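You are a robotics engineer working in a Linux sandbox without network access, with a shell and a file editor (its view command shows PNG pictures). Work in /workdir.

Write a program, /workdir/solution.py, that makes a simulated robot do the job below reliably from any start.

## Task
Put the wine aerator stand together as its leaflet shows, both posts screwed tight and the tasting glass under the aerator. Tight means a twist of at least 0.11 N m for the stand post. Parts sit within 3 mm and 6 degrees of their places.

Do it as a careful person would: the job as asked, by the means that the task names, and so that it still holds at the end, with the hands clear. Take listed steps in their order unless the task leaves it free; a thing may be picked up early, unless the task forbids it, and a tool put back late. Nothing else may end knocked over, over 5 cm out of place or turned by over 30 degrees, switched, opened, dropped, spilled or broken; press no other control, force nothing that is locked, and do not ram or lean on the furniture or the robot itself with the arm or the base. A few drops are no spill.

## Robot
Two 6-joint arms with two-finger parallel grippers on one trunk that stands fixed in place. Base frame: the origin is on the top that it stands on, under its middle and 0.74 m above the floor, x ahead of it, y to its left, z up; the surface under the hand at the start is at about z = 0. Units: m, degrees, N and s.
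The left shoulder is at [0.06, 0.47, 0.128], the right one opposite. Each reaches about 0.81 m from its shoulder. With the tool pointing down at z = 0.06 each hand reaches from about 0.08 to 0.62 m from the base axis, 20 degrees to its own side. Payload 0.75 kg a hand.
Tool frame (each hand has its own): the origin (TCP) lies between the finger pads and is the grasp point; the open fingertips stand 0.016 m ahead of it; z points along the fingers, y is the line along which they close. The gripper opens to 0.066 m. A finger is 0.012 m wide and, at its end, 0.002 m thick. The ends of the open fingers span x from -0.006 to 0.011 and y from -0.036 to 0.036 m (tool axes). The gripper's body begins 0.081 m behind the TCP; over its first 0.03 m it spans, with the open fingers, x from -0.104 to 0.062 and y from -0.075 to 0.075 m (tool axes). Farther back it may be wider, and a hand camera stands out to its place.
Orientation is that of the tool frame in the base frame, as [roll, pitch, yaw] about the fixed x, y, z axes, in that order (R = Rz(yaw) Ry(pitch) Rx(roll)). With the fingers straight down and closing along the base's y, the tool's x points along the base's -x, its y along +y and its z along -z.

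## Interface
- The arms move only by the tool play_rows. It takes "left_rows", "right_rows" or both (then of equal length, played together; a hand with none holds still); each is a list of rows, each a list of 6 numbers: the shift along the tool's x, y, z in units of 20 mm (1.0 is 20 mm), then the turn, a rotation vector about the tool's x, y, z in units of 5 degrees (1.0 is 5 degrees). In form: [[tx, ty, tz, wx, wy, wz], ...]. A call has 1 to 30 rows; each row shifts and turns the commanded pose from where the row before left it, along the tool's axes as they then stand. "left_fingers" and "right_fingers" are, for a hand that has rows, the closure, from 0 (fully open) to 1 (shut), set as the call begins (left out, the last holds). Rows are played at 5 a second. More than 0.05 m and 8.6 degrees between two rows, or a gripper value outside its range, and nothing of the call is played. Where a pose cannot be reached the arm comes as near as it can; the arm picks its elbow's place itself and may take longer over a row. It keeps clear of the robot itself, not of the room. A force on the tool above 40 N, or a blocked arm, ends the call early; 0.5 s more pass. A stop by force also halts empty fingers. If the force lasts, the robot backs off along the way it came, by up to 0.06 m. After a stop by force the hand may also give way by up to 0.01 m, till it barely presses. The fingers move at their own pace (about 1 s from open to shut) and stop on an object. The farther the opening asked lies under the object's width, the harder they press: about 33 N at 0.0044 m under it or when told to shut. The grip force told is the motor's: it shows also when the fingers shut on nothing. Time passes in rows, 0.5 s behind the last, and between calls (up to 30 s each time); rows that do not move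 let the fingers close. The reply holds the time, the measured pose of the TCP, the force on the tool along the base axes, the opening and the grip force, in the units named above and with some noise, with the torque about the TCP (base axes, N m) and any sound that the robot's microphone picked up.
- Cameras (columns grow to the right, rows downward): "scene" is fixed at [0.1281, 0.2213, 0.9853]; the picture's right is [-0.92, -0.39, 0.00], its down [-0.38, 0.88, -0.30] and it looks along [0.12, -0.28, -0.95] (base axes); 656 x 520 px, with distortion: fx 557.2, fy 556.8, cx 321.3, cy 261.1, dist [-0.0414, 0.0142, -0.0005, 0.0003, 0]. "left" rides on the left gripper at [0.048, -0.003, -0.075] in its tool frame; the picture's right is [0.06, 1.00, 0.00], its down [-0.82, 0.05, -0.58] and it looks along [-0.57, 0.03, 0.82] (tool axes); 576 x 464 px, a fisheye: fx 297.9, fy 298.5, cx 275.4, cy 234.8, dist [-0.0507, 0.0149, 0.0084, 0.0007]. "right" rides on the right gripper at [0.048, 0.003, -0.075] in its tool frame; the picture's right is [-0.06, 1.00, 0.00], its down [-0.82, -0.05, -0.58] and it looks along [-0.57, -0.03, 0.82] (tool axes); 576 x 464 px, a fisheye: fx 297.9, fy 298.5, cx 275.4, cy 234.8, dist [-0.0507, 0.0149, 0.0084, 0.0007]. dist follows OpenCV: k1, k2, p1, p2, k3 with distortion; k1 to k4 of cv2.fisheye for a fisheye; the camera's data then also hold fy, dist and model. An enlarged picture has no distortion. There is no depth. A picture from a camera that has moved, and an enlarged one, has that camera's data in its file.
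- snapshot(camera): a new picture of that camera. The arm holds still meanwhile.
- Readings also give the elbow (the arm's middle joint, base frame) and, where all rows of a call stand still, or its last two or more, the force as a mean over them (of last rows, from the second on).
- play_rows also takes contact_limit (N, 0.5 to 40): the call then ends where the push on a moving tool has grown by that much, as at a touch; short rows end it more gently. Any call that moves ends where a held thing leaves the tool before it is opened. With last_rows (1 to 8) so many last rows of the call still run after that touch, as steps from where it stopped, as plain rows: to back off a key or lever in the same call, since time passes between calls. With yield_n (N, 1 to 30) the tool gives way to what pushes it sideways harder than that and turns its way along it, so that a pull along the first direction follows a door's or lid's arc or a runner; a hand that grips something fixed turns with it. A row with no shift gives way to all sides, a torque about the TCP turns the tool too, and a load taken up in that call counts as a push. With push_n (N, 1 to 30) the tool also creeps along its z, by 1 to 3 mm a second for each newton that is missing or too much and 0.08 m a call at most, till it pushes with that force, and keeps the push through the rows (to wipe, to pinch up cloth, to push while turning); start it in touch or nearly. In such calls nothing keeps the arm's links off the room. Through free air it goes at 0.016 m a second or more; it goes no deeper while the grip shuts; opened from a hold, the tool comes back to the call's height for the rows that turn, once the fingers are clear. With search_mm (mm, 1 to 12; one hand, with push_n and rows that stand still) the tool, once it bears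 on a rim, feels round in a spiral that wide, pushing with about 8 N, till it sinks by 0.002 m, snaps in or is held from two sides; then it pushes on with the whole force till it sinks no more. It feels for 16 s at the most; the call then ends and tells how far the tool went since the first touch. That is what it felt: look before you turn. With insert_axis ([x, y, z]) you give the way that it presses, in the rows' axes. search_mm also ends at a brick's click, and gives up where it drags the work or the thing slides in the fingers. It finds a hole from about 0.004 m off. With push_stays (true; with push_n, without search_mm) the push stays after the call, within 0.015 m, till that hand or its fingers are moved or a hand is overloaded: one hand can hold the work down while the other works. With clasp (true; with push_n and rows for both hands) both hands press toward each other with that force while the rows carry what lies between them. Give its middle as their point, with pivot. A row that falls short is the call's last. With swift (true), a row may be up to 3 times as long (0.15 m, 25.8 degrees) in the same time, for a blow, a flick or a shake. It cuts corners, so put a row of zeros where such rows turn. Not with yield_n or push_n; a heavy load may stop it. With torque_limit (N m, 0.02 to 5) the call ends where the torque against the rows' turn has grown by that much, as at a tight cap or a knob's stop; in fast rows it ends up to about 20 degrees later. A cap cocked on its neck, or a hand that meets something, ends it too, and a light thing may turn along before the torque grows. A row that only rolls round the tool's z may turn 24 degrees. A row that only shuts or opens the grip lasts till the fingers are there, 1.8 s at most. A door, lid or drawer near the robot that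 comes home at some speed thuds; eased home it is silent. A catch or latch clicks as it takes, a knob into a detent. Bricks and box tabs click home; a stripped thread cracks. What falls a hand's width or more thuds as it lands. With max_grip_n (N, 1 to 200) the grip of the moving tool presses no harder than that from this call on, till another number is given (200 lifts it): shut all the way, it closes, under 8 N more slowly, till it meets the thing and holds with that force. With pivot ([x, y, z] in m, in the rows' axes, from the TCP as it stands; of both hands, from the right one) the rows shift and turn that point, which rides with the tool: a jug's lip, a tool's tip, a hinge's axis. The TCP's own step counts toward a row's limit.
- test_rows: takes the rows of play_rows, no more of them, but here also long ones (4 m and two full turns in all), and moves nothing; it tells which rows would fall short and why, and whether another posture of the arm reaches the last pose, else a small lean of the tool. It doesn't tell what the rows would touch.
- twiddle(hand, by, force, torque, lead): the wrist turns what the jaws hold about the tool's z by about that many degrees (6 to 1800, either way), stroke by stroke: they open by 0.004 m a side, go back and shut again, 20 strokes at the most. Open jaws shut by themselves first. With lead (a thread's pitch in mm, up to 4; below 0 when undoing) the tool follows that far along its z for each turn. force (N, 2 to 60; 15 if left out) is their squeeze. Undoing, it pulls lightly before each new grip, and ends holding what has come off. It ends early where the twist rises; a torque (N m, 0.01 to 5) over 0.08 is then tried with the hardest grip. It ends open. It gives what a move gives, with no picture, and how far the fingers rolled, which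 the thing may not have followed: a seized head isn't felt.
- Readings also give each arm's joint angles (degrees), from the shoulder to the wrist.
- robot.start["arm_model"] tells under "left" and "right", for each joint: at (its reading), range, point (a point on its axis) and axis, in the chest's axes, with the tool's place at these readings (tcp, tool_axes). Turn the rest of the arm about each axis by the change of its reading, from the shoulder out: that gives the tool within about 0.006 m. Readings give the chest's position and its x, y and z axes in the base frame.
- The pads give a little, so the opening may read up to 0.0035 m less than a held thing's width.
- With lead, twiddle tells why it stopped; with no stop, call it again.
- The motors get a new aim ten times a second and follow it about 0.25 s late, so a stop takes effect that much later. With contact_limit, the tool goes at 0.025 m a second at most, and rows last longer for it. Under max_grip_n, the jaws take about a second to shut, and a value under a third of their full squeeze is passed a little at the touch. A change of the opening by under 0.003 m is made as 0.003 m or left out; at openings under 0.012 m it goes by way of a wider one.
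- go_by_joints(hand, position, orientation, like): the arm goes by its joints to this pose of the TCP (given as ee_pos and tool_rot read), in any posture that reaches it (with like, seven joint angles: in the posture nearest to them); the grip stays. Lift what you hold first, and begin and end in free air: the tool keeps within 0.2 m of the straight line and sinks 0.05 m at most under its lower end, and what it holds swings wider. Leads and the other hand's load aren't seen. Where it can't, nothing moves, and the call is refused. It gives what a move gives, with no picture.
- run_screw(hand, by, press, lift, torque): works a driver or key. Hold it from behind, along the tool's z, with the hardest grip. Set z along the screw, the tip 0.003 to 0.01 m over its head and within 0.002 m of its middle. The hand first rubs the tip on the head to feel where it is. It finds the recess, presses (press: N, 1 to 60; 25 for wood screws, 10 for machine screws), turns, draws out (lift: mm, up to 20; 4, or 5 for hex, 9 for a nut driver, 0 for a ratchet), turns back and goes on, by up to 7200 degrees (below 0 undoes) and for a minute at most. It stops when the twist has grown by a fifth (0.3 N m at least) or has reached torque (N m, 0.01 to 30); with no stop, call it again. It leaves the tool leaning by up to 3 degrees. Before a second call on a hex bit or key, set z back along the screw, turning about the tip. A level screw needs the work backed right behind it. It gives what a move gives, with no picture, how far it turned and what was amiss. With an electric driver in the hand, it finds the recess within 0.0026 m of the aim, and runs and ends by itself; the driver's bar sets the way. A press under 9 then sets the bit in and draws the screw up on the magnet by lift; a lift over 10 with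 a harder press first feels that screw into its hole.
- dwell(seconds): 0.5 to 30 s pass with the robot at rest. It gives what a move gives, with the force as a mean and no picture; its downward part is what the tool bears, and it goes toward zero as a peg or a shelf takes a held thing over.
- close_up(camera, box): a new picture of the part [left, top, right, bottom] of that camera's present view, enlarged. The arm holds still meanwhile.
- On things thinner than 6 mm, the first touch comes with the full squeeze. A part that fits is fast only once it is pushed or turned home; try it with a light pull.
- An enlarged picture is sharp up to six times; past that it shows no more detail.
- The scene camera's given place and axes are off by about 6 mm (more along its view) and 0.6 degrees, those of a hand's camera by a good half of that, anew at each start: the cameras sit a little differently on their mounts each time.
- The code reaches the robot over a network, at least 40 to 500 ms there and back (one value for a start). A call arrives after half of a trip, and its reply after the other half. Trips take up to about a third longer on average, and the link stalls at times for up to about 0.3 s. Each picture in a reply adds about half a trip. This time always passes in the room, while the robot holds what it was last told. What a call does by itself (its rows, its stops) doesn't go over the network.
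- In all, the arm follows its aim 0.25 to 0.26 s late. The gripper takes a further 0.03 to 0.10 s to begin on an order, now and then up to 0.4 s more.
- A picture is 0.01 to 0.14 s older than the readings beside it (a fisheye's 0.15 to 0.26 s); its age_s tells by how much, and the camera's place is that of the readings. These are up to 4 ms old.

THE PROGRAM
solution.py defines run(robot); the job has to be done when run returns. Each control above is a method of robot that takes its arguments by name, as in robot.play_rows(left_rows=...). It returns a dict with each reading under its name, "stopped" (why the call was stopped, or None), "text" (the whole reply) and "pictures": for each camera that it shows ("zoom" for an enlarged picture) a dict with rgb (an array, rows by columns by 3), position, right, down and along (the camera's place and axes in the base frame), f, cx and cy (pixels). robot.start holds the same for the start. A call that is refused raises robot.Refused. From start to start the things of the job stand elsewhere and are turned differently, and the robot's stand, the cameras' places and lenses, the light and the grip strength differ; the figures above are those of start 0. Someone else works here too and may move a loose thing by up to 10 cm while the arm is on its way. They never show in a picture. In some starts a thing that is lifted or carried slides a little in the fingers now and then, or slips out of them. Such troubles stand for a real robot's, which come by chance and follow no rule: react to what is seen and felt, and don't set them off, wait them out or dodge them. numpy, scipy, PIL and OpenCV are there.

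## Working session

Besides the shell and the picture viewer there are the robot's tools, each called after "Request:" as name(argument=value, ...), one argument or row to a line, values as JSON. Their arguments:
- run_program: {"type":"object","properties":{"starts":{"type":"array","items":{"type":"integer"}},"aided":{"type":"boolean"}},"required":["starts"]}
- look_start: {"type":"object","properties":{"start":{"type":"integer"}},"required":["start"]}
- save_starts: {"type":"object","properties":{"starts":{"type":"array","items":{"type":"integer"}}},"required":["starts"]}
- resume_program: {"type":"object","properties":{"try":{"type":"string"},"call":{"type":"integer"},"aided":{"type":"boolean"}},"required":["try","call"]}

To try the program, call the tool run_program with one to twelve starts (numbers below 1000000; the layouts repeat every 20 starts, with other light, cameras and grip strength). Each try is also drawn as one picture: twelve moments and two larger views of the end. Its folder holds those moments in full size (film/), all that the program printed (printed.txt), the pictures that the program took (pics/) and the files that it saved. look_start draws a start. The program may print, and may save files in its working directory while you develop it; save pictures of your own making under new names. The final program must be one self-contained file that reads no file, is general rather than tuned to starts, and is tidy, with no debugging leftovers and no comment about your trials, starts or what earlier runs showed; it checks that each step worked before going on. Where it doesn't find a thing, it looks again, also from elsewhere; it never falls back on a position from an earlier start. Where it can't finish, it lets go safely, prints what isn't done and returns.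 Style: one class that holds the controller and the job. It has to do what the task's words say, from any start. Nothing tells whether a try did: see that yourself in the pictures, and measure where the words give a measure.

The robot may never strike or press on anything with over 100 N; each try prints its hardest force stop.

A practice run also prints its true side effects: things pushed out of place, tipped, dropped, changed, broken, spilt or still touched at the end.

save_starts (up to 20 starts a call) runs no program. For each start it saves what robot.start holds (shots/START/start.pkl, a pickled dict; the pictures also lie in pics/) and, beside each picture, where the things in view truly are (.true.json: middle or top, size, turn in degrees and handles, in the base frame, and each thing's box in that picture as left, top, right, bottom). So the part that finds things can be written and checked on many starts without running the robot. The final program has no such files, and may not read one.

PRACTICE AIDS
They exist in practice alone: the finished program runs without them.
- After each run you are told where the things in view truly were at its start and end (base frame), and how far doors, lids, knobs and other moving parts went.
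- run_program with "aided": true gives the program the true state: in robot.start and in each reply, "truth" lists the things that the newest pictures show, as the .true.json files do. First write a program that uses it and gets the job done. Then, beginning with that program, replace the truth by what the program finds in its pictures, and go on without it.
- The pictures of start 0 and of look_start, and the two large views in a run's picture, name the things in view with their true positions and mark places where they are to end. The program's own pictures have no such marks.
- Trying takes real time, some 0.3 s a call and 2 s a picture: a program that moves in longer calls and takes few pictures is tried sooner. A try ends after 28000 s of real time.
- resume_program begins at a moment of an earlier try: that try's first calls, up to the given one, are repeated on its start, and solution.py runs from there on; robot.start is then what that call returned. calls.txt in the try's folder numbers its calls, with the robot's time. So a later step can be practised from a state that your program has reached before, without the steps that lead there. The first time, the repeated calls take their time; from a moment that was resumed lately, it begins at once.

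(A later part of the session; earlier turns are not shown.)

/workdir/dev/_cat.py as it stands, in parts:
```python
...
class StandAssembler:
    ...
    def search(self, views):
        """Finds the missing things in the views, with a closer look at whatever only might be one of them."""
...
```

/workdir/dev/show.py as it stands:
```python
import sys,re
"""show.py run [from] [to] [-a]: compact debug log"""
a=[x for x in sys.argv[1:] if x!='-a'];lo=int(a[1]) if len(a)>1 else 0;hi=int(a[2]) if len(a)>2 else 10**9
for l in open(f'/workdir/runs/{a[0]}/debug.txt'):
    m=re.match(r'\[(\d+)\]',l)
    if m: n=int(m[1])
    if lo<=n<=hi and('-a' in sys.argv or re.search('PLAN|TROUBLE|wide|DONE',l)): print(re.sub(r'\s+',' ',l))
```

```bash
cd /workdir/dev; export OMP_NUM_THREADS=1; python3 show.py 021_start12 171 330 -a | cut -c1-90 | awk '!/ line/ || ++n<13' | head -75; cat > tries.py <<'E'
import sys,re,glob
"""attempt counts per placement"""
for run in sys.argv[1:]:
    out=[];prev=''
    for l in open(f'/workdir/runs/{run}/debug.txt'):
        w=l.split()
        if w[1]=='PLAN': out.append([w[2][:3]+re.search(r' ([LR]) ',l)[1],0,int(w[0][1:-1]),0])
        if w[1]=='lower' and prev!='lower' and out: out[-1][1]+=1
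        if w[1]=='stroke': out[-1][3]+=1
        if w[0][0]=='[' and w[0][-1]==']': prev=w[1]
    print(run,' '.join(f'{a}:{b}'+(f's{s}' if s else '') for a,b,c,s in out))
E
python3 tries.py $(cd ../runs; ls -d 021*)
```

```text
[171] stand 0.35 243 [0.03 0.08 0. 0. 0. 0. ] 
[171] track post 0.48 226 [-0.93 0.71 0.31 -0.19 -0.07 -0. ] 
[171] SEAT first post [-0.94 0.7 0.31] 0.2 0.0001 
[171] SEAT second post [ 90.96 106.91 -15.73] 0.0 0.33 
[171] PLAN second post L 10.0 1.52 True 
[178] track post 0.56 225 [-0.06 0.44 -0.1 0. 0. 0. ] 
[182] at grasp [-0.34 -0.87 -0.62 -0.03 0.03 -0.36] 
[183] gap 0.0211 
[186] held 1 0.61 153 [-4.52 0.7 0.34 -0.36 -2.51 0.05] 
[190] stand 0.28 107 [0.88 2.01 0. 0. 0. 0.01] 
[190] held 1 0.66 152 [ 0.03 -0.01 -0.05 -0.01 -0.01 0. ] 
[193] stand 0.31 97 [-0.12 0.47 0. -0. -0. -0.09] 
[193] held 1 0.66 152 [-0.01 -0.01 -0.03 0. -0.02 -0. ] 
[194] line [ 0.03 0.85 24.24] 
[195] line [ 0.86 0.16 20.77] 
[196] line [ 0.46 0.65 18.07] 
[197] line [-0.54 1. 12.64] 
[198] line [-0.35 2.48 20.65] 
[199] line [ 0.5 -0.74 24.78] 
[200] line [ 1.27 -1.68 19.09] 
[201] line [-0.63 -0.52 12.35] 
[202] line [-1.03 0.73 21.95] 
[203] line [ 0.25 -0.75 21.88] 
[204] line [ 0.54 -1.01 20.49] 
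[205] line [-0.46 0.04 14.76] 
[206] lower 11.8 [ 0.23 -0.52 12.76] 
[207] lower 8.8 [ 1.6 -2.34 12.38] 
[210] stand 0.31 102 [0.13 0.32 0. 0. 0. 0.03] 
[210] held 1 0.64 156 [-0.05 -0.39 -0. 0.25 -0.02 -0.03] 
[227] lower 12.5 [ 0.21 0.27 12.57] 
[228] lower 9.9 [ 0.5 -0.17 12.58] 
[229] lower 7.3 [ 2.3 -2.62 12.33] 
[232] stand 0.31 101 [0.07 0.23 0. 0. 0. 0.08] 
[232] held 1 0.66 158 [ 1.95 -0.26 0.73 0.16 1.06 -0.02] 
[245] lower 13.3 [-0.32 -0.42 13.78] 
[246] lower 10.6 [ 0.57 -1.29 12.5 ] 
[247] lower 7.8 [ 1.6 -2.47 12.64] 
[250] stand 0.33 103 [-0.07 -0.01 0. -0. -0. -0.09] 
[250] held 1 0.67 161 [ 0.91 -0.22 -0.13 0.13 0.6 -0.02] 
[259] lower 12.5 [ 0.08 -0.21 12.7 ] 
[260] lower 9.9 [ 1.25 -1.63 12.63] 
[261] lower 7.3 [ 2.53 -3.06 12.46] 
[264] stand 0.32 103 [0. 0.32 0. 0. 0. 0.01] 
[264] held 1 0.67 160 [-0.19 -0.17 -0.12 0.1 -0.09 -0.02] 
[277] lower 14.2 [-0.03 -0.84 14.57] 
[278] lower 11.3 [ 0.16 -1.3 14.18] 
[279] lower 8.5 [ 0.05 -1.26 12.58] 
[280] lower 5.6 [ 2.79 -5.12 12.47] 
[283] stand 0.32 103 [-0.04 -0.3 0. 0. 0. 0.05] 
[283] held 1 0.65 159 [ 1.13 -0.09 -0.4 0.06 0.72 -0.01] 
[292] lower 11.7 [ 0.33 2.41 12.49] 
[293] lower 8.8 [ 0.62 1.96 12.49] 
[296] stand 0.49 173 [-0.45 -3.21 0. -0. -0. -0.15] 
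[296] held 1 0.65 159 [-0.76 0.14 0.08 -0.08 -0.47 0.01] 
[301] lower 10.1 [-0.61 -0.02 7.8 ] 
[302] lower 7.5 [-0.82 -0.03 6.6 ] 
[303] lower 4.9 [-1.11 0.42 5.39] 
[304] lower 2.2 [-0.87 0.27 4.39] 
[305] lower -0.4 [-0.57 -0.14 4.4 ] 
[307] stand 0.39 120 [-0.29 -0.05 0. -0. -0. -0.09] 
[307] held 1 0.66 159 [-0.34 -0.11 0.06 0.07 -0.22 -0.01] 
[307] SEAT second post [-0.21 -0.28 4.27] 0.3 -9.93 
[312] stand 0.47 232 [0.15 0.05 0. 0. 0. 0.33] 
[312] track post 0.72 225 [ 0.03 -0.35 0.01 -0.08 -0.1 0. ] 
[312] SEAT second post [ 0.13 -0.68 4.29] 0.42 -10.26 
[316] stand 0.43 209 [-0.11 0.05 0. 0. 0. 0.19] 
[316] track post 0.68 226 [ 0.28 -0.21 3.46 -0.07 -0.15 0. ] 
[325] stand 0.42 149 [-0.04 -0.09 0. -0. -0. -0.22] 
[325] track post 0.69 222 [-0.02 -0.18 4.07 -0. -0.18 -0. ] 
021_start0 firL:1s4 secL:5s4 disL:1 glaR:1 briR:1 aerR:1 strR:1
021_start1 firL:2s4 secL:1s4 disR:1 glaL:1 glaR:1 briR:1 aerR:1 strR:1
021_start11 firL:1s4 secL:1s4 disL:1 glaL:0 glaL:1 briR:1 aerR:2 aerL:1 strR:2
021_start12 firL:1s4 secL:7s4 disR:0 disR:1 disR:1 glaL:1 glaR:1 briR:1 aerR:5 strR:1
021_start16 firL:1s4 secL:2s4 disL:1 glaR:1 glaR:0 glaR:1 glaR:1 briR:1 aerL:4 aerL:1 aerR:2 strR:1
021_start5 firL:8 firL:0
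021_start8 firL:1s4 secL:1s4 disL:1 glaL:1 briR:1 aerL:1 strR:1
021_start9 firL:2s4 secL:2s4 disR:1 disR:1 glaL:1 briR:1 aerR:2 aerR:2 aerR:1 aerR:1 aerR:0 aerR:1 aerR:1 aerR:1 aerR:1 aerR:1 aerR:1 aerR:1 aerR:1 aerR:1 aerR:1 aerR:0
```

```bash
cd /workdir && wc -l src/*.py dev/*.py solution.py
```

```text
    74 src/00_head.py
   112 src/10_geometry.py
   159 src/20_shapes.py
    99 src/30_edges.py
   269 src/40_arms.py
   157 src/50_finding.py
   112 src/55_grasps.py
   609 src/60_controller.py
  1591 dev/_cat.py
   134 dev/all.py
    32 dev/at.py
    34 dev/base.py
     7 dev/build.py
    14 dev/cache.py
    34 dev/cal.py
    28 dev/dims.py
    17 dev/dims2.py
    22 dev/dims3.py
    25 dev/dims4.py
    32 dev/e1.py
     8 dev/e2.py
    49 dev/e3.py
     7 dev/e4.py
    14 dev/e5.py
    23 dev/e6.py
    12 dev/e7.py
    22 dev/e8.py
    12 dev/ed.py
    28 dev/events.py
    10 dev/fine.py
    58 dev/fing.py
    26 dev/kin.py
    23 dev/lagdata.py
    35 dev/lib.py
    38 dev/logged.py
     3 dev/main.py
    55 dev/mock.py
     7 dev/show.py
     6 dev/t1.py
    17 dev/t10.py
    19 dev/t11.py
    11 dev/t12.py
    17 dev/t13.py
    18 dev/t14.py
     6 dev/t15.py
    12 dev/t2.py
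    71 dev/t3.py
    27 dev/t4.py
    15 dev/t5.py
    23 dev/t6.py
     5 dev/t7.py
     3 dev/t8.py
    11 dev/t9.py
    11 dev/tries.py
    75 dev/vis.py
  1634 solution.py
  5972 total
```

```bash
cd /workdir && cat src/60_controller.py | sed -n 1,520p
```

```text
class StandAssembler:
    """Drives both arms and does the job."""

    def __init__(self, robot):
        self.robot = robot
        self.arms = [make_arm(side, robot.start) for side in ("left", "right")]
        self.things = {}
        self.placed = []
        self.holders = []
        self.first_stud = 0.0
        self.searched = False

    def say(self, *a):  # DBG
        print(f"[{getattr(self.robot, 'n', 0)}]", *(round(float(x), 4 if abs(x) < .1 else 2) if isinstance(x, (float, np.floating)) else x for x in a), file=open("debug.txt", "a"))  # DBG
  # DBG
    # ------------------------------------------------------------ moving

    def take_readings(self, reply):
        for arm in self.arms:
            joints = backward(arm.shoulder, read_pose(reply, arm.side))
            band = np.inf if arm.pressing else friction_band(joints)
            arm.slack = np.clip(arm.slack - (joints - arm.joints), -band, band)
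            arm.joints, arm.gap = joints, reply[f"{arm.side}_finger_gap"]
        return reply

    def tool(self, arm):
        return true_tool(arm, arm.joints)

    def play(self, arm, rows, **options):
        if "fingers" in options:
            options[f"{arm.side}_fingers"] = float(np.clip(options.pop("fingers"), 0, 1))
        return self.take_readings(self.robot.play_rows(**{f"{arm.side}_rows": rows}, **options))

    def follow(self, arm, path, stride, **options):
        """Leads the joints through the path, each command ahead by what the joint's friction swallows."""
        commands = [arm.joints + arm.slack]
        for before, after in zip([arm.joints, *path], path):
            band = friction_band(after)
            lead = np.where(np.abs(after - before) > DEAD_BAND, np.sign(after - before) * band,
                            np.clip(commands[-1] - before, -band, band))
            commands.append(after + lead)
        fine = np.vstack([commands[:1], *(np.linspace(a, b, 9)[1:] for a, b in zip(commands, commands[1:]))])
        way = np.r_[0, np.cumsum(step_sizes(forward(arm.shoulder, fine)[0]) + 1e-9)]
        count = int(1.57 * way[-1] / stride) + 1
        marks = way[-1] * (1 - np.cos(np.linspace(0, np.pi, count + 1))) / 2
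        commands = np.column_stack([np.interp(marks, way, column) for column in fine.T])
        for first in range(0, count, 29):
            part = commands[first:first + 30]
            arm.slack = arm.slack + part[-1] - part[0]
            reply = self.play(arm, rows_along(forward(arm.shoulder, part)[0]) + [[0.0] * 6], **options)
            if reply["stopped"]:
                arm.slack, arm.pressing = np.zeros(6), False
                raise RuntimeError(f"the {arm.side} arm was stopped: {reply['stopped']}")

    def slide(self, arm, goal, stride=0.015):
        """Moves the tool straight to a pose."""
        start = self.tool(arm)
        count = int(step_sizes(np.array([start, goal]))[0] / 0.015) + 1
        path = joints_for(arm, np.array(between(start, goal, count)))
        if not path.any(1).all():
            raise RuntimeError(f"the {arm.side} arm cannot reach far enough")
        self.follow(arm, path, stride)

    def settle(self, arm, goal, point=(0, 0, 0), tolerance=0.0008, slop=0.002):
        """Corrects the tool until a point that rides with it is where the goal puts it; slop is for the height."""
        for _ in range(6):
            tool = self.tool(arm)
            miss = apply(goal, point) - apply(tool, point)
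            if np.hypot(*miss[:2]) < tolerance and abs(miss[2]) < slop \
                    and np.linalg.norm(difference(goal, tool)[3:]) < 0.012:
                return
            self.slide(arm, goal)

    def obstacles(self, but=()):
        """Everything to keep off. Until the parts are found, all the space that they may stand in counts."""
        bodies = [(SHAPES["table"], frame((0.3, 0, -SHAPES["table"].height))), (SHAPES["trunk"], np.eye(4)),
                  *((SHAPES["arm stand"], frame((*arm.shoulder[:2], 0))) for arm in self.arms)]
        if "board" in self.things:
            bodies.append((SHAPES["leaflet"], self.things["board"].pose @ LEAFLET))
        if "base" not in self.things:
            bodies.append((SHAPES["unknown"], frame((0.3, 0, 0))))
        return bodies + self.bodies(but)

    def travel(self, arm, goal):
        """Takes the arm, and what it holds, through free air to a posture."""
        load = [apply(arm.grip, surface_points(arm.held.shape))] if arm.held else []
        for posture in route(arm, goal, self.obstacles(but=[arm.held]), load):
            self.follow(arm, [posture], 0.025 if arm.held else 0.04)

    def own_side(self, arm, position, heading=0, lean=0):
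        """The posture for a pose that is given for the left arm; mirrored for the right one."""
        sign = np.sign(arm.shoulder[1])
        return joints_for(arm, tool_pose(np.multiply(position, (1, sign, 1)), sign * heading, lean))

    def park(self, arm):
        goal = self.own_side(arm, PARKED)
        if np.abs(goal - arm.joints).max() > 0.1:
            self.travel(arm, goal)

    def set_gap(self, arm, gap, **options):
        return self.play(arm, [[0.0] * 6] * 3, fingers=1 - gap / OPEN, **options)

    # ------------------------------------------------------------ looking

    def bodies(self, but=()):
        """Everything that is known to be there, as (shape, pose)."""
        for arm in self.arms:
            if arm.held:
                arm.held.pose = self.tool(arm) @ arm.grip
        return [(shape, thing.pose @ place) for thing in self.things.values() if not any(thing is b for b in but)
                for shape, place in thing.members]

    def shoot(self, arm):
        """A picture from the resting hand, placed by what is known of the arm."""
        self.play(arm, [[0.0] * 6])
        view = make_view(self.robot.snapshot(camera=arm.side)["pictures"][arm.side])
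        view.arm, view.joints, view.gap, view.frame = arm, arm.joints, arm.gap, view.usable
        return view

    def calibrate_mount(self, arm, views):
        """Finds out how the camera sits on the gripper from where it sees the fingers."""
        mount = true_mount(arm)
        local = [SimpleNamespace(**{**vars(view), "pose": mount, "usable": view.frame}) for view in views]
        found = fit(local, lambda view, _: finger_outline(view.gap), np.eye(4), np.diag(ERROR_SIZES[3]), mount[:3, 3])
        if found.score > 0.4:
            learn(arm, lambda errors: true_mount(arm, errors), inverse(found.pose) @ mount,
                  found.information / len(views))

    def firm_parts(self):
        return [self.things[name] for name in ("base", *self.placed[:2]) if name in self.things]

    def locate(self, view):
        """Places a hand camera's view by the board and the base in it, and learns the arm's errors from that."""
        def camera(errors):
            return true_camera(arm, view.joints, errors)

        arm = view.arm
        forget_drift(arm, view.joints)
        view.pose, view.usable = camera(arm.errors), view.frame.copy()
        mask_fingers(view, true_mount(arm), view.gap)
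        slope = sensitivity(arm, camera)
        marks = [self.things["board"], *self.firm_parts()]
        members = [(shape, thing.pose @ place) for thing in marks for shape, place in thing.members]
        found = fit([view], outliner(members, self.bodies(but=marks)), np.eye(4),
                    np.linalg.cholesky(slope @ arm.covariance @ slope.T), view.pose[:3, 3])
        view.score = found.score
        if found.score > 0.35:
            learn(arm, camera, inverse(found.pose) @ view.pose, found.information)
            view.pose = camera(arm.errors)
        return view

    def look(self, arm):
        return self.locate(self.shoot(arm))

    def survey(self):
        """Pictures of the whole work area from both hands."""
        views = []
        for arm in self.arms:
            for place in SURVEY:
                goal = self.own_side(arm, *place)
                if arm_room(arm, goal[None], self.obstacles(), arm.gap)[0] > TRAVEL_ROOM:
                    self.travel(arm, goal)
                    views.append(self.shoot(arm))
            self.park(arm)
        return views

    def calibrate(self, views, board_doubt):
        """Learns both arms' errors afresh from the views, and moves the board to where the arms agree that it is."""
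        for arm in self.arms:
            sizes = ERROR_SIZES.copy()
            sizes[0, :2] += board_doubt
            arm.errors, arm.covariance = np.zeros(sizes.shape), np.diag(sizes.ravel() ** 2)
            self.calibrate_mount(arm, [view for view in views if view.arm is arm])
        for view in views:
            self.locate(view)
        for view in views:
            self.locate(view)
        if board_doubt:
            left, right = (arm.errors[0, :2] for arm in self.arms)
            turn = (left[0] - right[0]) / (self.arms[0].shoulder[1] - self.arms[1].shoulder[1])
            board = self.things["board"]
            board.pose = spun(turn) @ frame((*-(left + right) / 2, 0)) @ board.pose

    def inspect(self, arm, target, count, distance=0.09):
        """Up to so many close pictures of a point, from directions as different as the arm can manage."""
        tools = np.array([tool_pose(target, heading, lean) @ spun(np.radians(roll)) @ frame((-0.012, 0, -distance))
                          for heading in range(0, 360, 30) for lean in (0, 20, 40) for roll in (0, 90, 180, 270)
                          if lean or not roll])
        joints = joints_for(arm, tools)
        tools, joints = tools[in_range(joints)], joints[in_range(joints)]
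        eyes = (tools @ true_mount(arm))[:, :3, 3]
        blocked = [is_hidden(target[None] + 0.04 * unit(eye - target), eye, self.bodies())[0] for eye in eyes]
        cost = 0.05 * np.abs(joints - arm.joints).max(1) + np.array(blocked)
        cost[arm_room(arm, joints, self.obstacles(), arm.gap) < TRAVEL_ROOM] = np.inf
        views = []
        while len(views) < count and np.isfinite(cost).any():
            best = np.argmin(cost)
            cost[best] = np.inf
            try:
                self.travel(arm, joints[best])
            except RuntimeError:
                continue
            views.append(self.look(arm))
            cost += np.exp(4 * (unit(eyes - target) @ unit(eyes[best] - target) - 1))
        return views

    def refit(self, thing, views, across, up, tilt, start=None):
        """Fits a thing to the views that show it best, given how far it may be off (metres and degrees)."""
        start = thing.pose if start is None else start
        centre = middle(thing, start)
        turn = tilt if thing.shape.round else np.degrees(across / thing.shape.reach)
        return fit(nearest(views, centre, 6), outliner(thing.members, self.bodies(but=[thing])), start,
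                   spread(across, up, tilt, turn), centre)

    def candidates(self, kind, views, filled, count):
        """Fits of a kind of thing at its likeliest places, best first; no more are tried once one leaves no doubt."""
        sure, rests = RESTS[kind]
        thing, found = make_thing(kind, np.eye(4)), []
        others = [body for body in self.obstacles() if body[0] is not SHAPES["unknown"]]
        for tilt, perch in rests:
            for pose in guesses(thing.shape, tilt, perch, filled[..., int(kind == "aerator")],
                                self.things["board"].pose, others, count):
                doubt = (0.003, 7) if tilt % 180 else (0.0012, 1)
                result = self.refit(thing, views, 0.007, *doubt, pose)
                if result.score > 0.55 * sure:
                    again = self.refit(thing, views, 0.007 if result.score < sure else 0.002, *doubt, result.pose)
                    sunk = (grounded(thing.shape, again.pose, self.things["board"].pose) - again.pose)[2, 3]
                    result = again if abs(sunk + perch) < 0.005 else result
                result.score *= 0.85 if tilt == 180 else 1
                found.append(result)
                if result.score > sure:
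                    return [result]
        return sorted(found, key=lambda result: -result.score)

    def adopt(self, name, pose, views):
        thing = self.things[name] = make_thing(name.split()[-1], pose)
        if is_plumb(pose):
            thing.pose = self.refit(thing, views, 0.001, 0.001, 0, levelled(pose, middle(thing))).pose

    def identify(self, views):
        """Takes in the missing things that the views show beyond doubt. Returns the candidates for the others."""
        doubtful = {}
        for count in (3, 5, 12):
            missing = [name for name in NAMES if name not in self.things]
            if missing:
                filled = vote(views, self.things["board"].pose, self.obstacles())
            for name in missing:
                kind = name.split()[-1]
                found = doubtful[name] = self.candidates(kind, views, filled, count)
                if found and found[0].score > RESTS[kind][0] * (0.85 if count == 12 else 1):
                    self.adopt(name, doubtful.pop(name)[0].pose, views)
        return doubtful

    def track_stand(self, views, across=0.0015):
        """Follows the base, which lies loose, with all that stands on it."""
        base, firm = self.things["base"], self.firm_parts()
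        members = [(shape, inverse(base.pose) @ thing.pose @ place) for thing in firm for shape, place in thing.members]
        outline_of = outliner(members, self.bodies(but=firm))
        found = fit(views, outline_of, base.pose, spread(across, 0, 0, 600 * across))
        self.say('stand', found.score, found.count, mm(difference(found.pose, base.pose)))  # DBG
        if found.score < 0.22:
            starts = [displaced(base.pose, np.r_[0, 0, 0, 0, 0, turn], thing.pose[:3, 3])
                      for thing in self.things.values() if np.linalg.norm((thing.pose - base.pose)[:2, 3]) < 0.07
                      for turn in np.radians([0, -10, -20, -30])]
            found = max((fit(views, outline_of, start, spread(0.006, 0, 0, 4)) for start in starts),
                        key=lambda result: result.score)
            self.say('stand wide', found.score, found.count, mm(difference(found.pose, base.pose)))  # DBG
        if found.score < 0.22:
            raise RuntimeError("the base is not where it was")
        motion = found.pose @ inverse(base.pose)
        base.pose = found.pose
        for name in self.placed:
            self.things[name].pose = motion @ self.things[name].pose

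    def track(self, thing, views, across, up, tilt, start=None):
        """Updates a thing's pose from the views; tells whether they show it there."""
        found = self.refit(thing, views, across, up, tilt, start)
        self.say('track', thing.kind, found.score, found.count, mm(difference(found.pose, thing.pose)))  # DBG
        seen = found.score > 0.62 * RESTS[thing.kind][0]
        if seen:
            thing.pose = found.pose
        return seen

    def track_held(self, arm, view):
        """Finds out how the held thing lies in the fingers, where it can slide along the pads and turn between them."""
        thing, tool = arm.held, self.tool(arm)
        outline_of = outliner(thing.members, self.bodies(but=[thing]))
        axes = np.kron(np.eye(2), tool[:3, :3])
        for slack in (1, 4):
            doubt = np.diag([0.0015 * slack, 0.0004, 0.001 * slack, *np.radians([0.7, 2 * slack, 0.7])])
            found = fit([view], outline_of, tool @ arm.grip, axes @ doubt, apply(tool, PAD))
            self.say('held', slack, found.score, found.count, mm(axes.T @ difference(found.pose, tool @ arm.grip)))  # DBG
            if found.score > 0.62 * RESTS[thing.kind][0]:
                arm.grip, thing.pose = inverse(tool) @ found.pose, found.pose
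                return
        raise RuntimeError(f"the {thing.kind} cannot be made out in the fingers")

    def search(self, views):
        """Finds the missing things in the views, with a closer look at whatever only might be one of them."""
        for name, found in self.identify(views).items():
            for candidate in found[:2]:
                if name not in self.things and candidate.score > 0.17:
                    spot = middle(make_thing(name.split()[-1], candidate.pose))
                    arm = self.arms[int(spot[1] < 0)]
                    self.take_over(arm)
                    views = views + self.inspect(arm, spot, 3, 0.14)
                    self.identify(views)

    def take_stock(self):
        """Calibrates the arms on the board and finds everything on it."""
        views = self.survey()
        self.calibrate(views, 0.02)
        self.calibrate(views, 0)
        self.search(views)
        self.calibrate(views, 0)
        for name in list(self.things)[1:]:
            self.track(self.things[name], views, 0.001, 0.001, 0 if is_plumb(self.things[name].pose) else 1)
        self.holders = [(thing.shape, thing.pose) for thing in self.things.values() if thing.kind in ("post", "bridge")]

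    def look_again(self):
        """Goes over the work area anew: confirms what is known, and searches for what is not."""
        views = [self.locate(view) for view in self.survey()]
        for name in sorted(set(self.things) - {"board", *self.placed}):
            thing = self.things[name]
            if not self.track(thing, views, 0.003, 0.001, 0 if is_plumb(thing.pose) else 3):
                del self.things[name]
        self.search(views)

    # ------------------------------------------------------------ handling

    def seat(self, name):
        support, height = SEATS[name]
        across = {"first post": self.first_stud, "second post": -self.first_stud}.get(name, 0)
        return self.things[support].pose @ frame((0, across, height))

    def is_seated(self, name):
        """Whether a part, as last seen, sits in its seat; a post rests a little high until it is screwed down."""
        thing = self.things[name]
        pose = inverse(self.seat(name)) @ thing.pose
        self.say('SEAT', name, pose[:3, 3] * 1e3, tilt_of(pose), np.degrees(np.arctan2(pose[1, 0], pose[0, 0])))  # DBG
        square = thing.shape.round or abs(pose[1, 0]) < 0.05
        return square and tilt_of(pose) < 3 and np.hypot(*pose[:2, 3]) < (0.002 if thing.kind == "glass" else 0.003) \
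            and pose[2, 3] < (0.0085 if thing.kind == "post" else 0.003)

    def take_over(self, arm):
        for other in self.arms:
            if other is not arm:
                self.park(other)

    def pick(self, arm, name, tool):
        """Takes up a thing with the tool at about this pose, and lifts it free."""
        thing = self.things[name]
        grip = inverse(tool) @ thing.pose
        self.take_over(arm)
        self.set_gap(arm, opening_for(thing))
        self.travel(arm, joints_for(arm, backed_off(thing, thing.pose, tool)))
        if not self.track(thing, [self.look(arm)], 0.003, 0.0003, 0 if is_plumb(thing.pose) else 2):
            del self.things[name]
            raise RuntimeError(f"the {name} is not where it was")
        tool = thing.pose @ inverse(grip)
        self.settle(arm, backed_off(thing, thing.pose, tool), PAD, 0.0012, 0.003)
        self.slide(arm, tool, 0.008)
        self.settle(arm, tool, PAD, 0.001, 0.0012)
        self.say('at grasp', mm(difference(self.tool(arm), tool)))  # DBG
        self.set_gap(arm, 0)
        self.say('gap', arm.gap)  # DBG
        if not has_hold(arm, thing):
            self.set_gap(arm, opening_for(thing))
            self.slide(arm, backed_off(thing, thing.pose, tool), 0.008)
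            del self.things[name]
            raise RuntimeError(f"the fingers did not close on the {name} properly")
        height = clearing(thing, thing.pose, self.obstacles(but=[thing]))
        arm.held, arm.origin, arm.grip = thing, thing.pose, inverse(self.tool(arm)) @ thing.pose
        arm.grip[1, 3] -= apply(arm.grip, (0, 0, HOLDS[thing.kind][1]))[1]
        self.slide(arm, raised(self.tool(arm), height), 0.008)
        self.track_held(arm, self.look(arm))

    def carry(self, arm, poses):
        """Takes the held thing to above the handiest of these poses; returns that one, turned as the thing will be."""
        thing, bodies = arm.held, self.obstacles(but=[arm.held])
        options = np.array([pose @ symmetries(thing.shape) for pose in poses])
        costs = np.array([grasp_costs(arm, thing, turns[0], turns @ inverse(arm.grip), bodies) for turns in options])
        if not np.isfinite(costs).any():
            raise RuntimeError(f"the {thing.kind} cannot be set down the way it is held")
        pose = options.reshape(-1, 4, 4)[costs.argmin()]
        self.travel(arm, joints_for(arm, raised(pose @ inverse(arm.grip), clearing(thing, pose, bodies))))
        return pose

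    def offset(self, arm, goal):
        """How far the held thing's foot is from where the tool's goal puts it."""
        return (self.tool(arm) @ arm.grip - goal @ arm.grip)[:3, 3]

    def line_up(self, arm, goal, height):
        """Brings the held thing plumb over its goal. It comes down in even steps, so that no joint has to turn back."""
        for _ in range(4):
            for extra in (0.009, 0.006, 0.003, 0):
                self.slide(arm, raised(goal, height + extra))
                self.say('  line', self.offset(arm, goal) * 1e3)  # DBG
            if np.hypot(*self.offset(arm, goal)[:2]) < 0.0008:
                return

    def lower(self, arm, goal):
        """Lets the held thing down in small steps, until it bears. Returns how far above the goal it stays."""
        height = self.offset(arm, goal)[2]
        arm.pressing = True
        for aim in np.linspace(height, -0.003, int(height / 0.003) + 3)[1:]:
            self.slide(arm, raised(goal, aim))
            before, height = height, self.offset(arm, goal)[2]
            self.say('  lower', round(aim * 1e3, 1), self.offset(arm, goal) * 1e3)  # DBG
            if height > aim + 0.0035 and height > before - 0.001:
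                break
        return height

    def put(self, arm, name):
        """Sets the held part into its seat, and lets go of it once it is seen to sit there."""
        def sight():
            view = self.look(arm)
            self.track_stand([view])
            if support is not self.things["base"]:
                self.track(support, [view], 0.001, 0, 0)
            self.track_held(arm, view)
            return self.seat(name) @ turn @ inverse(arm.grip)

        support, depth = self.things[SEATS[name][0]], HOLDS[arm.held.kind][2]
        turn = inverse(self.seat(name)) @ self.carry(arm, [self.seat(name)])
        goal = sight()
        for _ in range(8):
            self.slide(arm, raised(goal, depth + 0.012), 0.008)
            arm.pressing = False
            goal = sight()
            self.line_up(arm, goal, depth + 0.002)
            if self.lower(arm, goal) < max(depth - 0.003, 0.005):
                goal = sight()
                if self.is_seated(name):
                    return self.let_go(arm)
        self.slide(arm, raised(goal, depth + 0.015), 0.008)
        arm.pressing = False
        raise RuntimeError(f"the {name} does not go into its seat")

    def set_down(self, arm, poses):
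        """Rests the held thing at one of these poses, and sees how it stays."""
        thing, pose = arm.held, self.carry(arm, poses)
        self.track_held(arm, self.look(arm))
        goal = pose @ inverse(arm.grip)
        self.settle(arm, raised(goal, HOLDS[thing.kind][2] + 0.005), arm.grip[:3, 3], 0.0015)
        self.lower(arm, goal)
        self.let_go(arm)
        self.track(thing, [self.look(arm)], 0.003, 0.001, 0 if is_plumb(pose) else 4,
                   levelled(thing.pose, middle(thing)) if is_plumb(pose) else None)

    def let_go(self, arm):
        """Eases off, opens the fingers and draws them back."""
        thing = arm.held
        self.follow(arm, [arm.joints], 0.008)
        thing.pose = self.tool(arm) @ arm.grip
        self.set_gap(arm, opening_for(thing))
        arm.held, arm.pressing = None, False
        self.slide(arm, backed_off(thing, thing.pose, self.tool(arm)), 0.008)

    def resting_places(self, thing):
        poses = spare_poses(thing, self.things["board"].pose, self.obstacles(but=[thing]) + self.holders)
        if thing.kind == "aerator" and "block" in self.things:
            poses.append(raised(self.things["block"].pose, 0.002))
        return poses

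    def bring(self, name):
        """Moves a part into its seat or, where no grasp suits both ends, to a place from which one does."""
        thing = self.things[name]
        bodies = self.obstacles(but=[thing])
        here, there = (grasp_table(self.arms, thing, pose, bodies) for pose in (thing.pose, self.seat(name)))
        (stop, side, hold), cost = first_leg([here, there])
        if cost > (here.costs.min() + there.costs.min()) + 3.2:
            stops = [grasp_table(self.arms, thing, pose, bodies) for pose in self.resting_places(thing)]
            (stop, side, hold), cost = first_leg([here, *stops, there])
        self.say('PLAN', name, 'LR'[side], 180 - tilt_of(holds_of(thing)[0][hold]), cost, stop is there or (stop.pose[:3, 3], tilt_of(stop.pose)))  # DBG
        if not np.isfinite(cost):
            del self.things[name]
            raise RuntimeError(f"no hand can take the {name} to its place")
        arm = self.arms[side]
        self.pick(arm, name, here.tools[side, hold])
        if stop is not there:
            return self.set_down(arm, [stop.pose])
        self.put(arm, name)
        view = self.look(arm)
        self.track_stand([view])
        if not self.track(thing, [view], 0.0015, 0.0007, 1.5):
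            del self.things[name]
            raise RuntimeError(f"the {name} did not stay in its seat")

    # ------------------------------------------------------------ screwing

    def twist(self, arm, degrees, sink):
        """Rolls the tool the tightening way while it sinks. Returns the torque that the wrist is left with."""
        count = int(degrees / 8) + 1
        reply = self.play(arm, [[0.0, 0.0, sink / 0.02 / count, 0.0, 0.0, degrees / 5 / count]] * count)
        arm.slack[5] = FRICTION[5]
        if reply["stopped"]:
            arm.slack = np.zeros(6)
            raise RuntimeError(f"the {arm.side} hand was stopped while turning: {reply['stopped']}")
        return -float(np.dot(reply[f"{arm.side}_ft_torque"], self.tool(arm)[:3, 2]))

    def stroke(self, arm, end, friction):
        """Turns the gripped post until the wrist is at its end. Tells whether the post got tight on the way."""
        twists = [0.0, 0.0]
        while arm.joints[5] < end - 0.1 and np.mean(twists[-3:]) < TIGHT and min(twists[-6:]) < 0.1:
            stiff = twists[-1] > 0.1
            degrees = min(10 if stiff else 30, np.degrees(end - arm.joints[5]))
            twists.append(self.twist(arm, degrees, 0.001 if stiff else PITCH * degrees / 360) - friction)
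        self.say('stroke', friction, np.array(twists[2:]))  # DBG
        return np.mean(twists[-3:]) > TIGHT or min(twists[-6:]) > 0.1 and np.mean(twists[-6:]) > 0.13

    def screw(self, name):
        """Screws down a post that stands on its stud, stroke by stroke, with the wrist's axis on the post's."""
        def grasp():
            return tool_pose(apply(post.pose, (0, 0, SCREW_HEIGHT)))

        def sight():
            view = self.look(arm)
```

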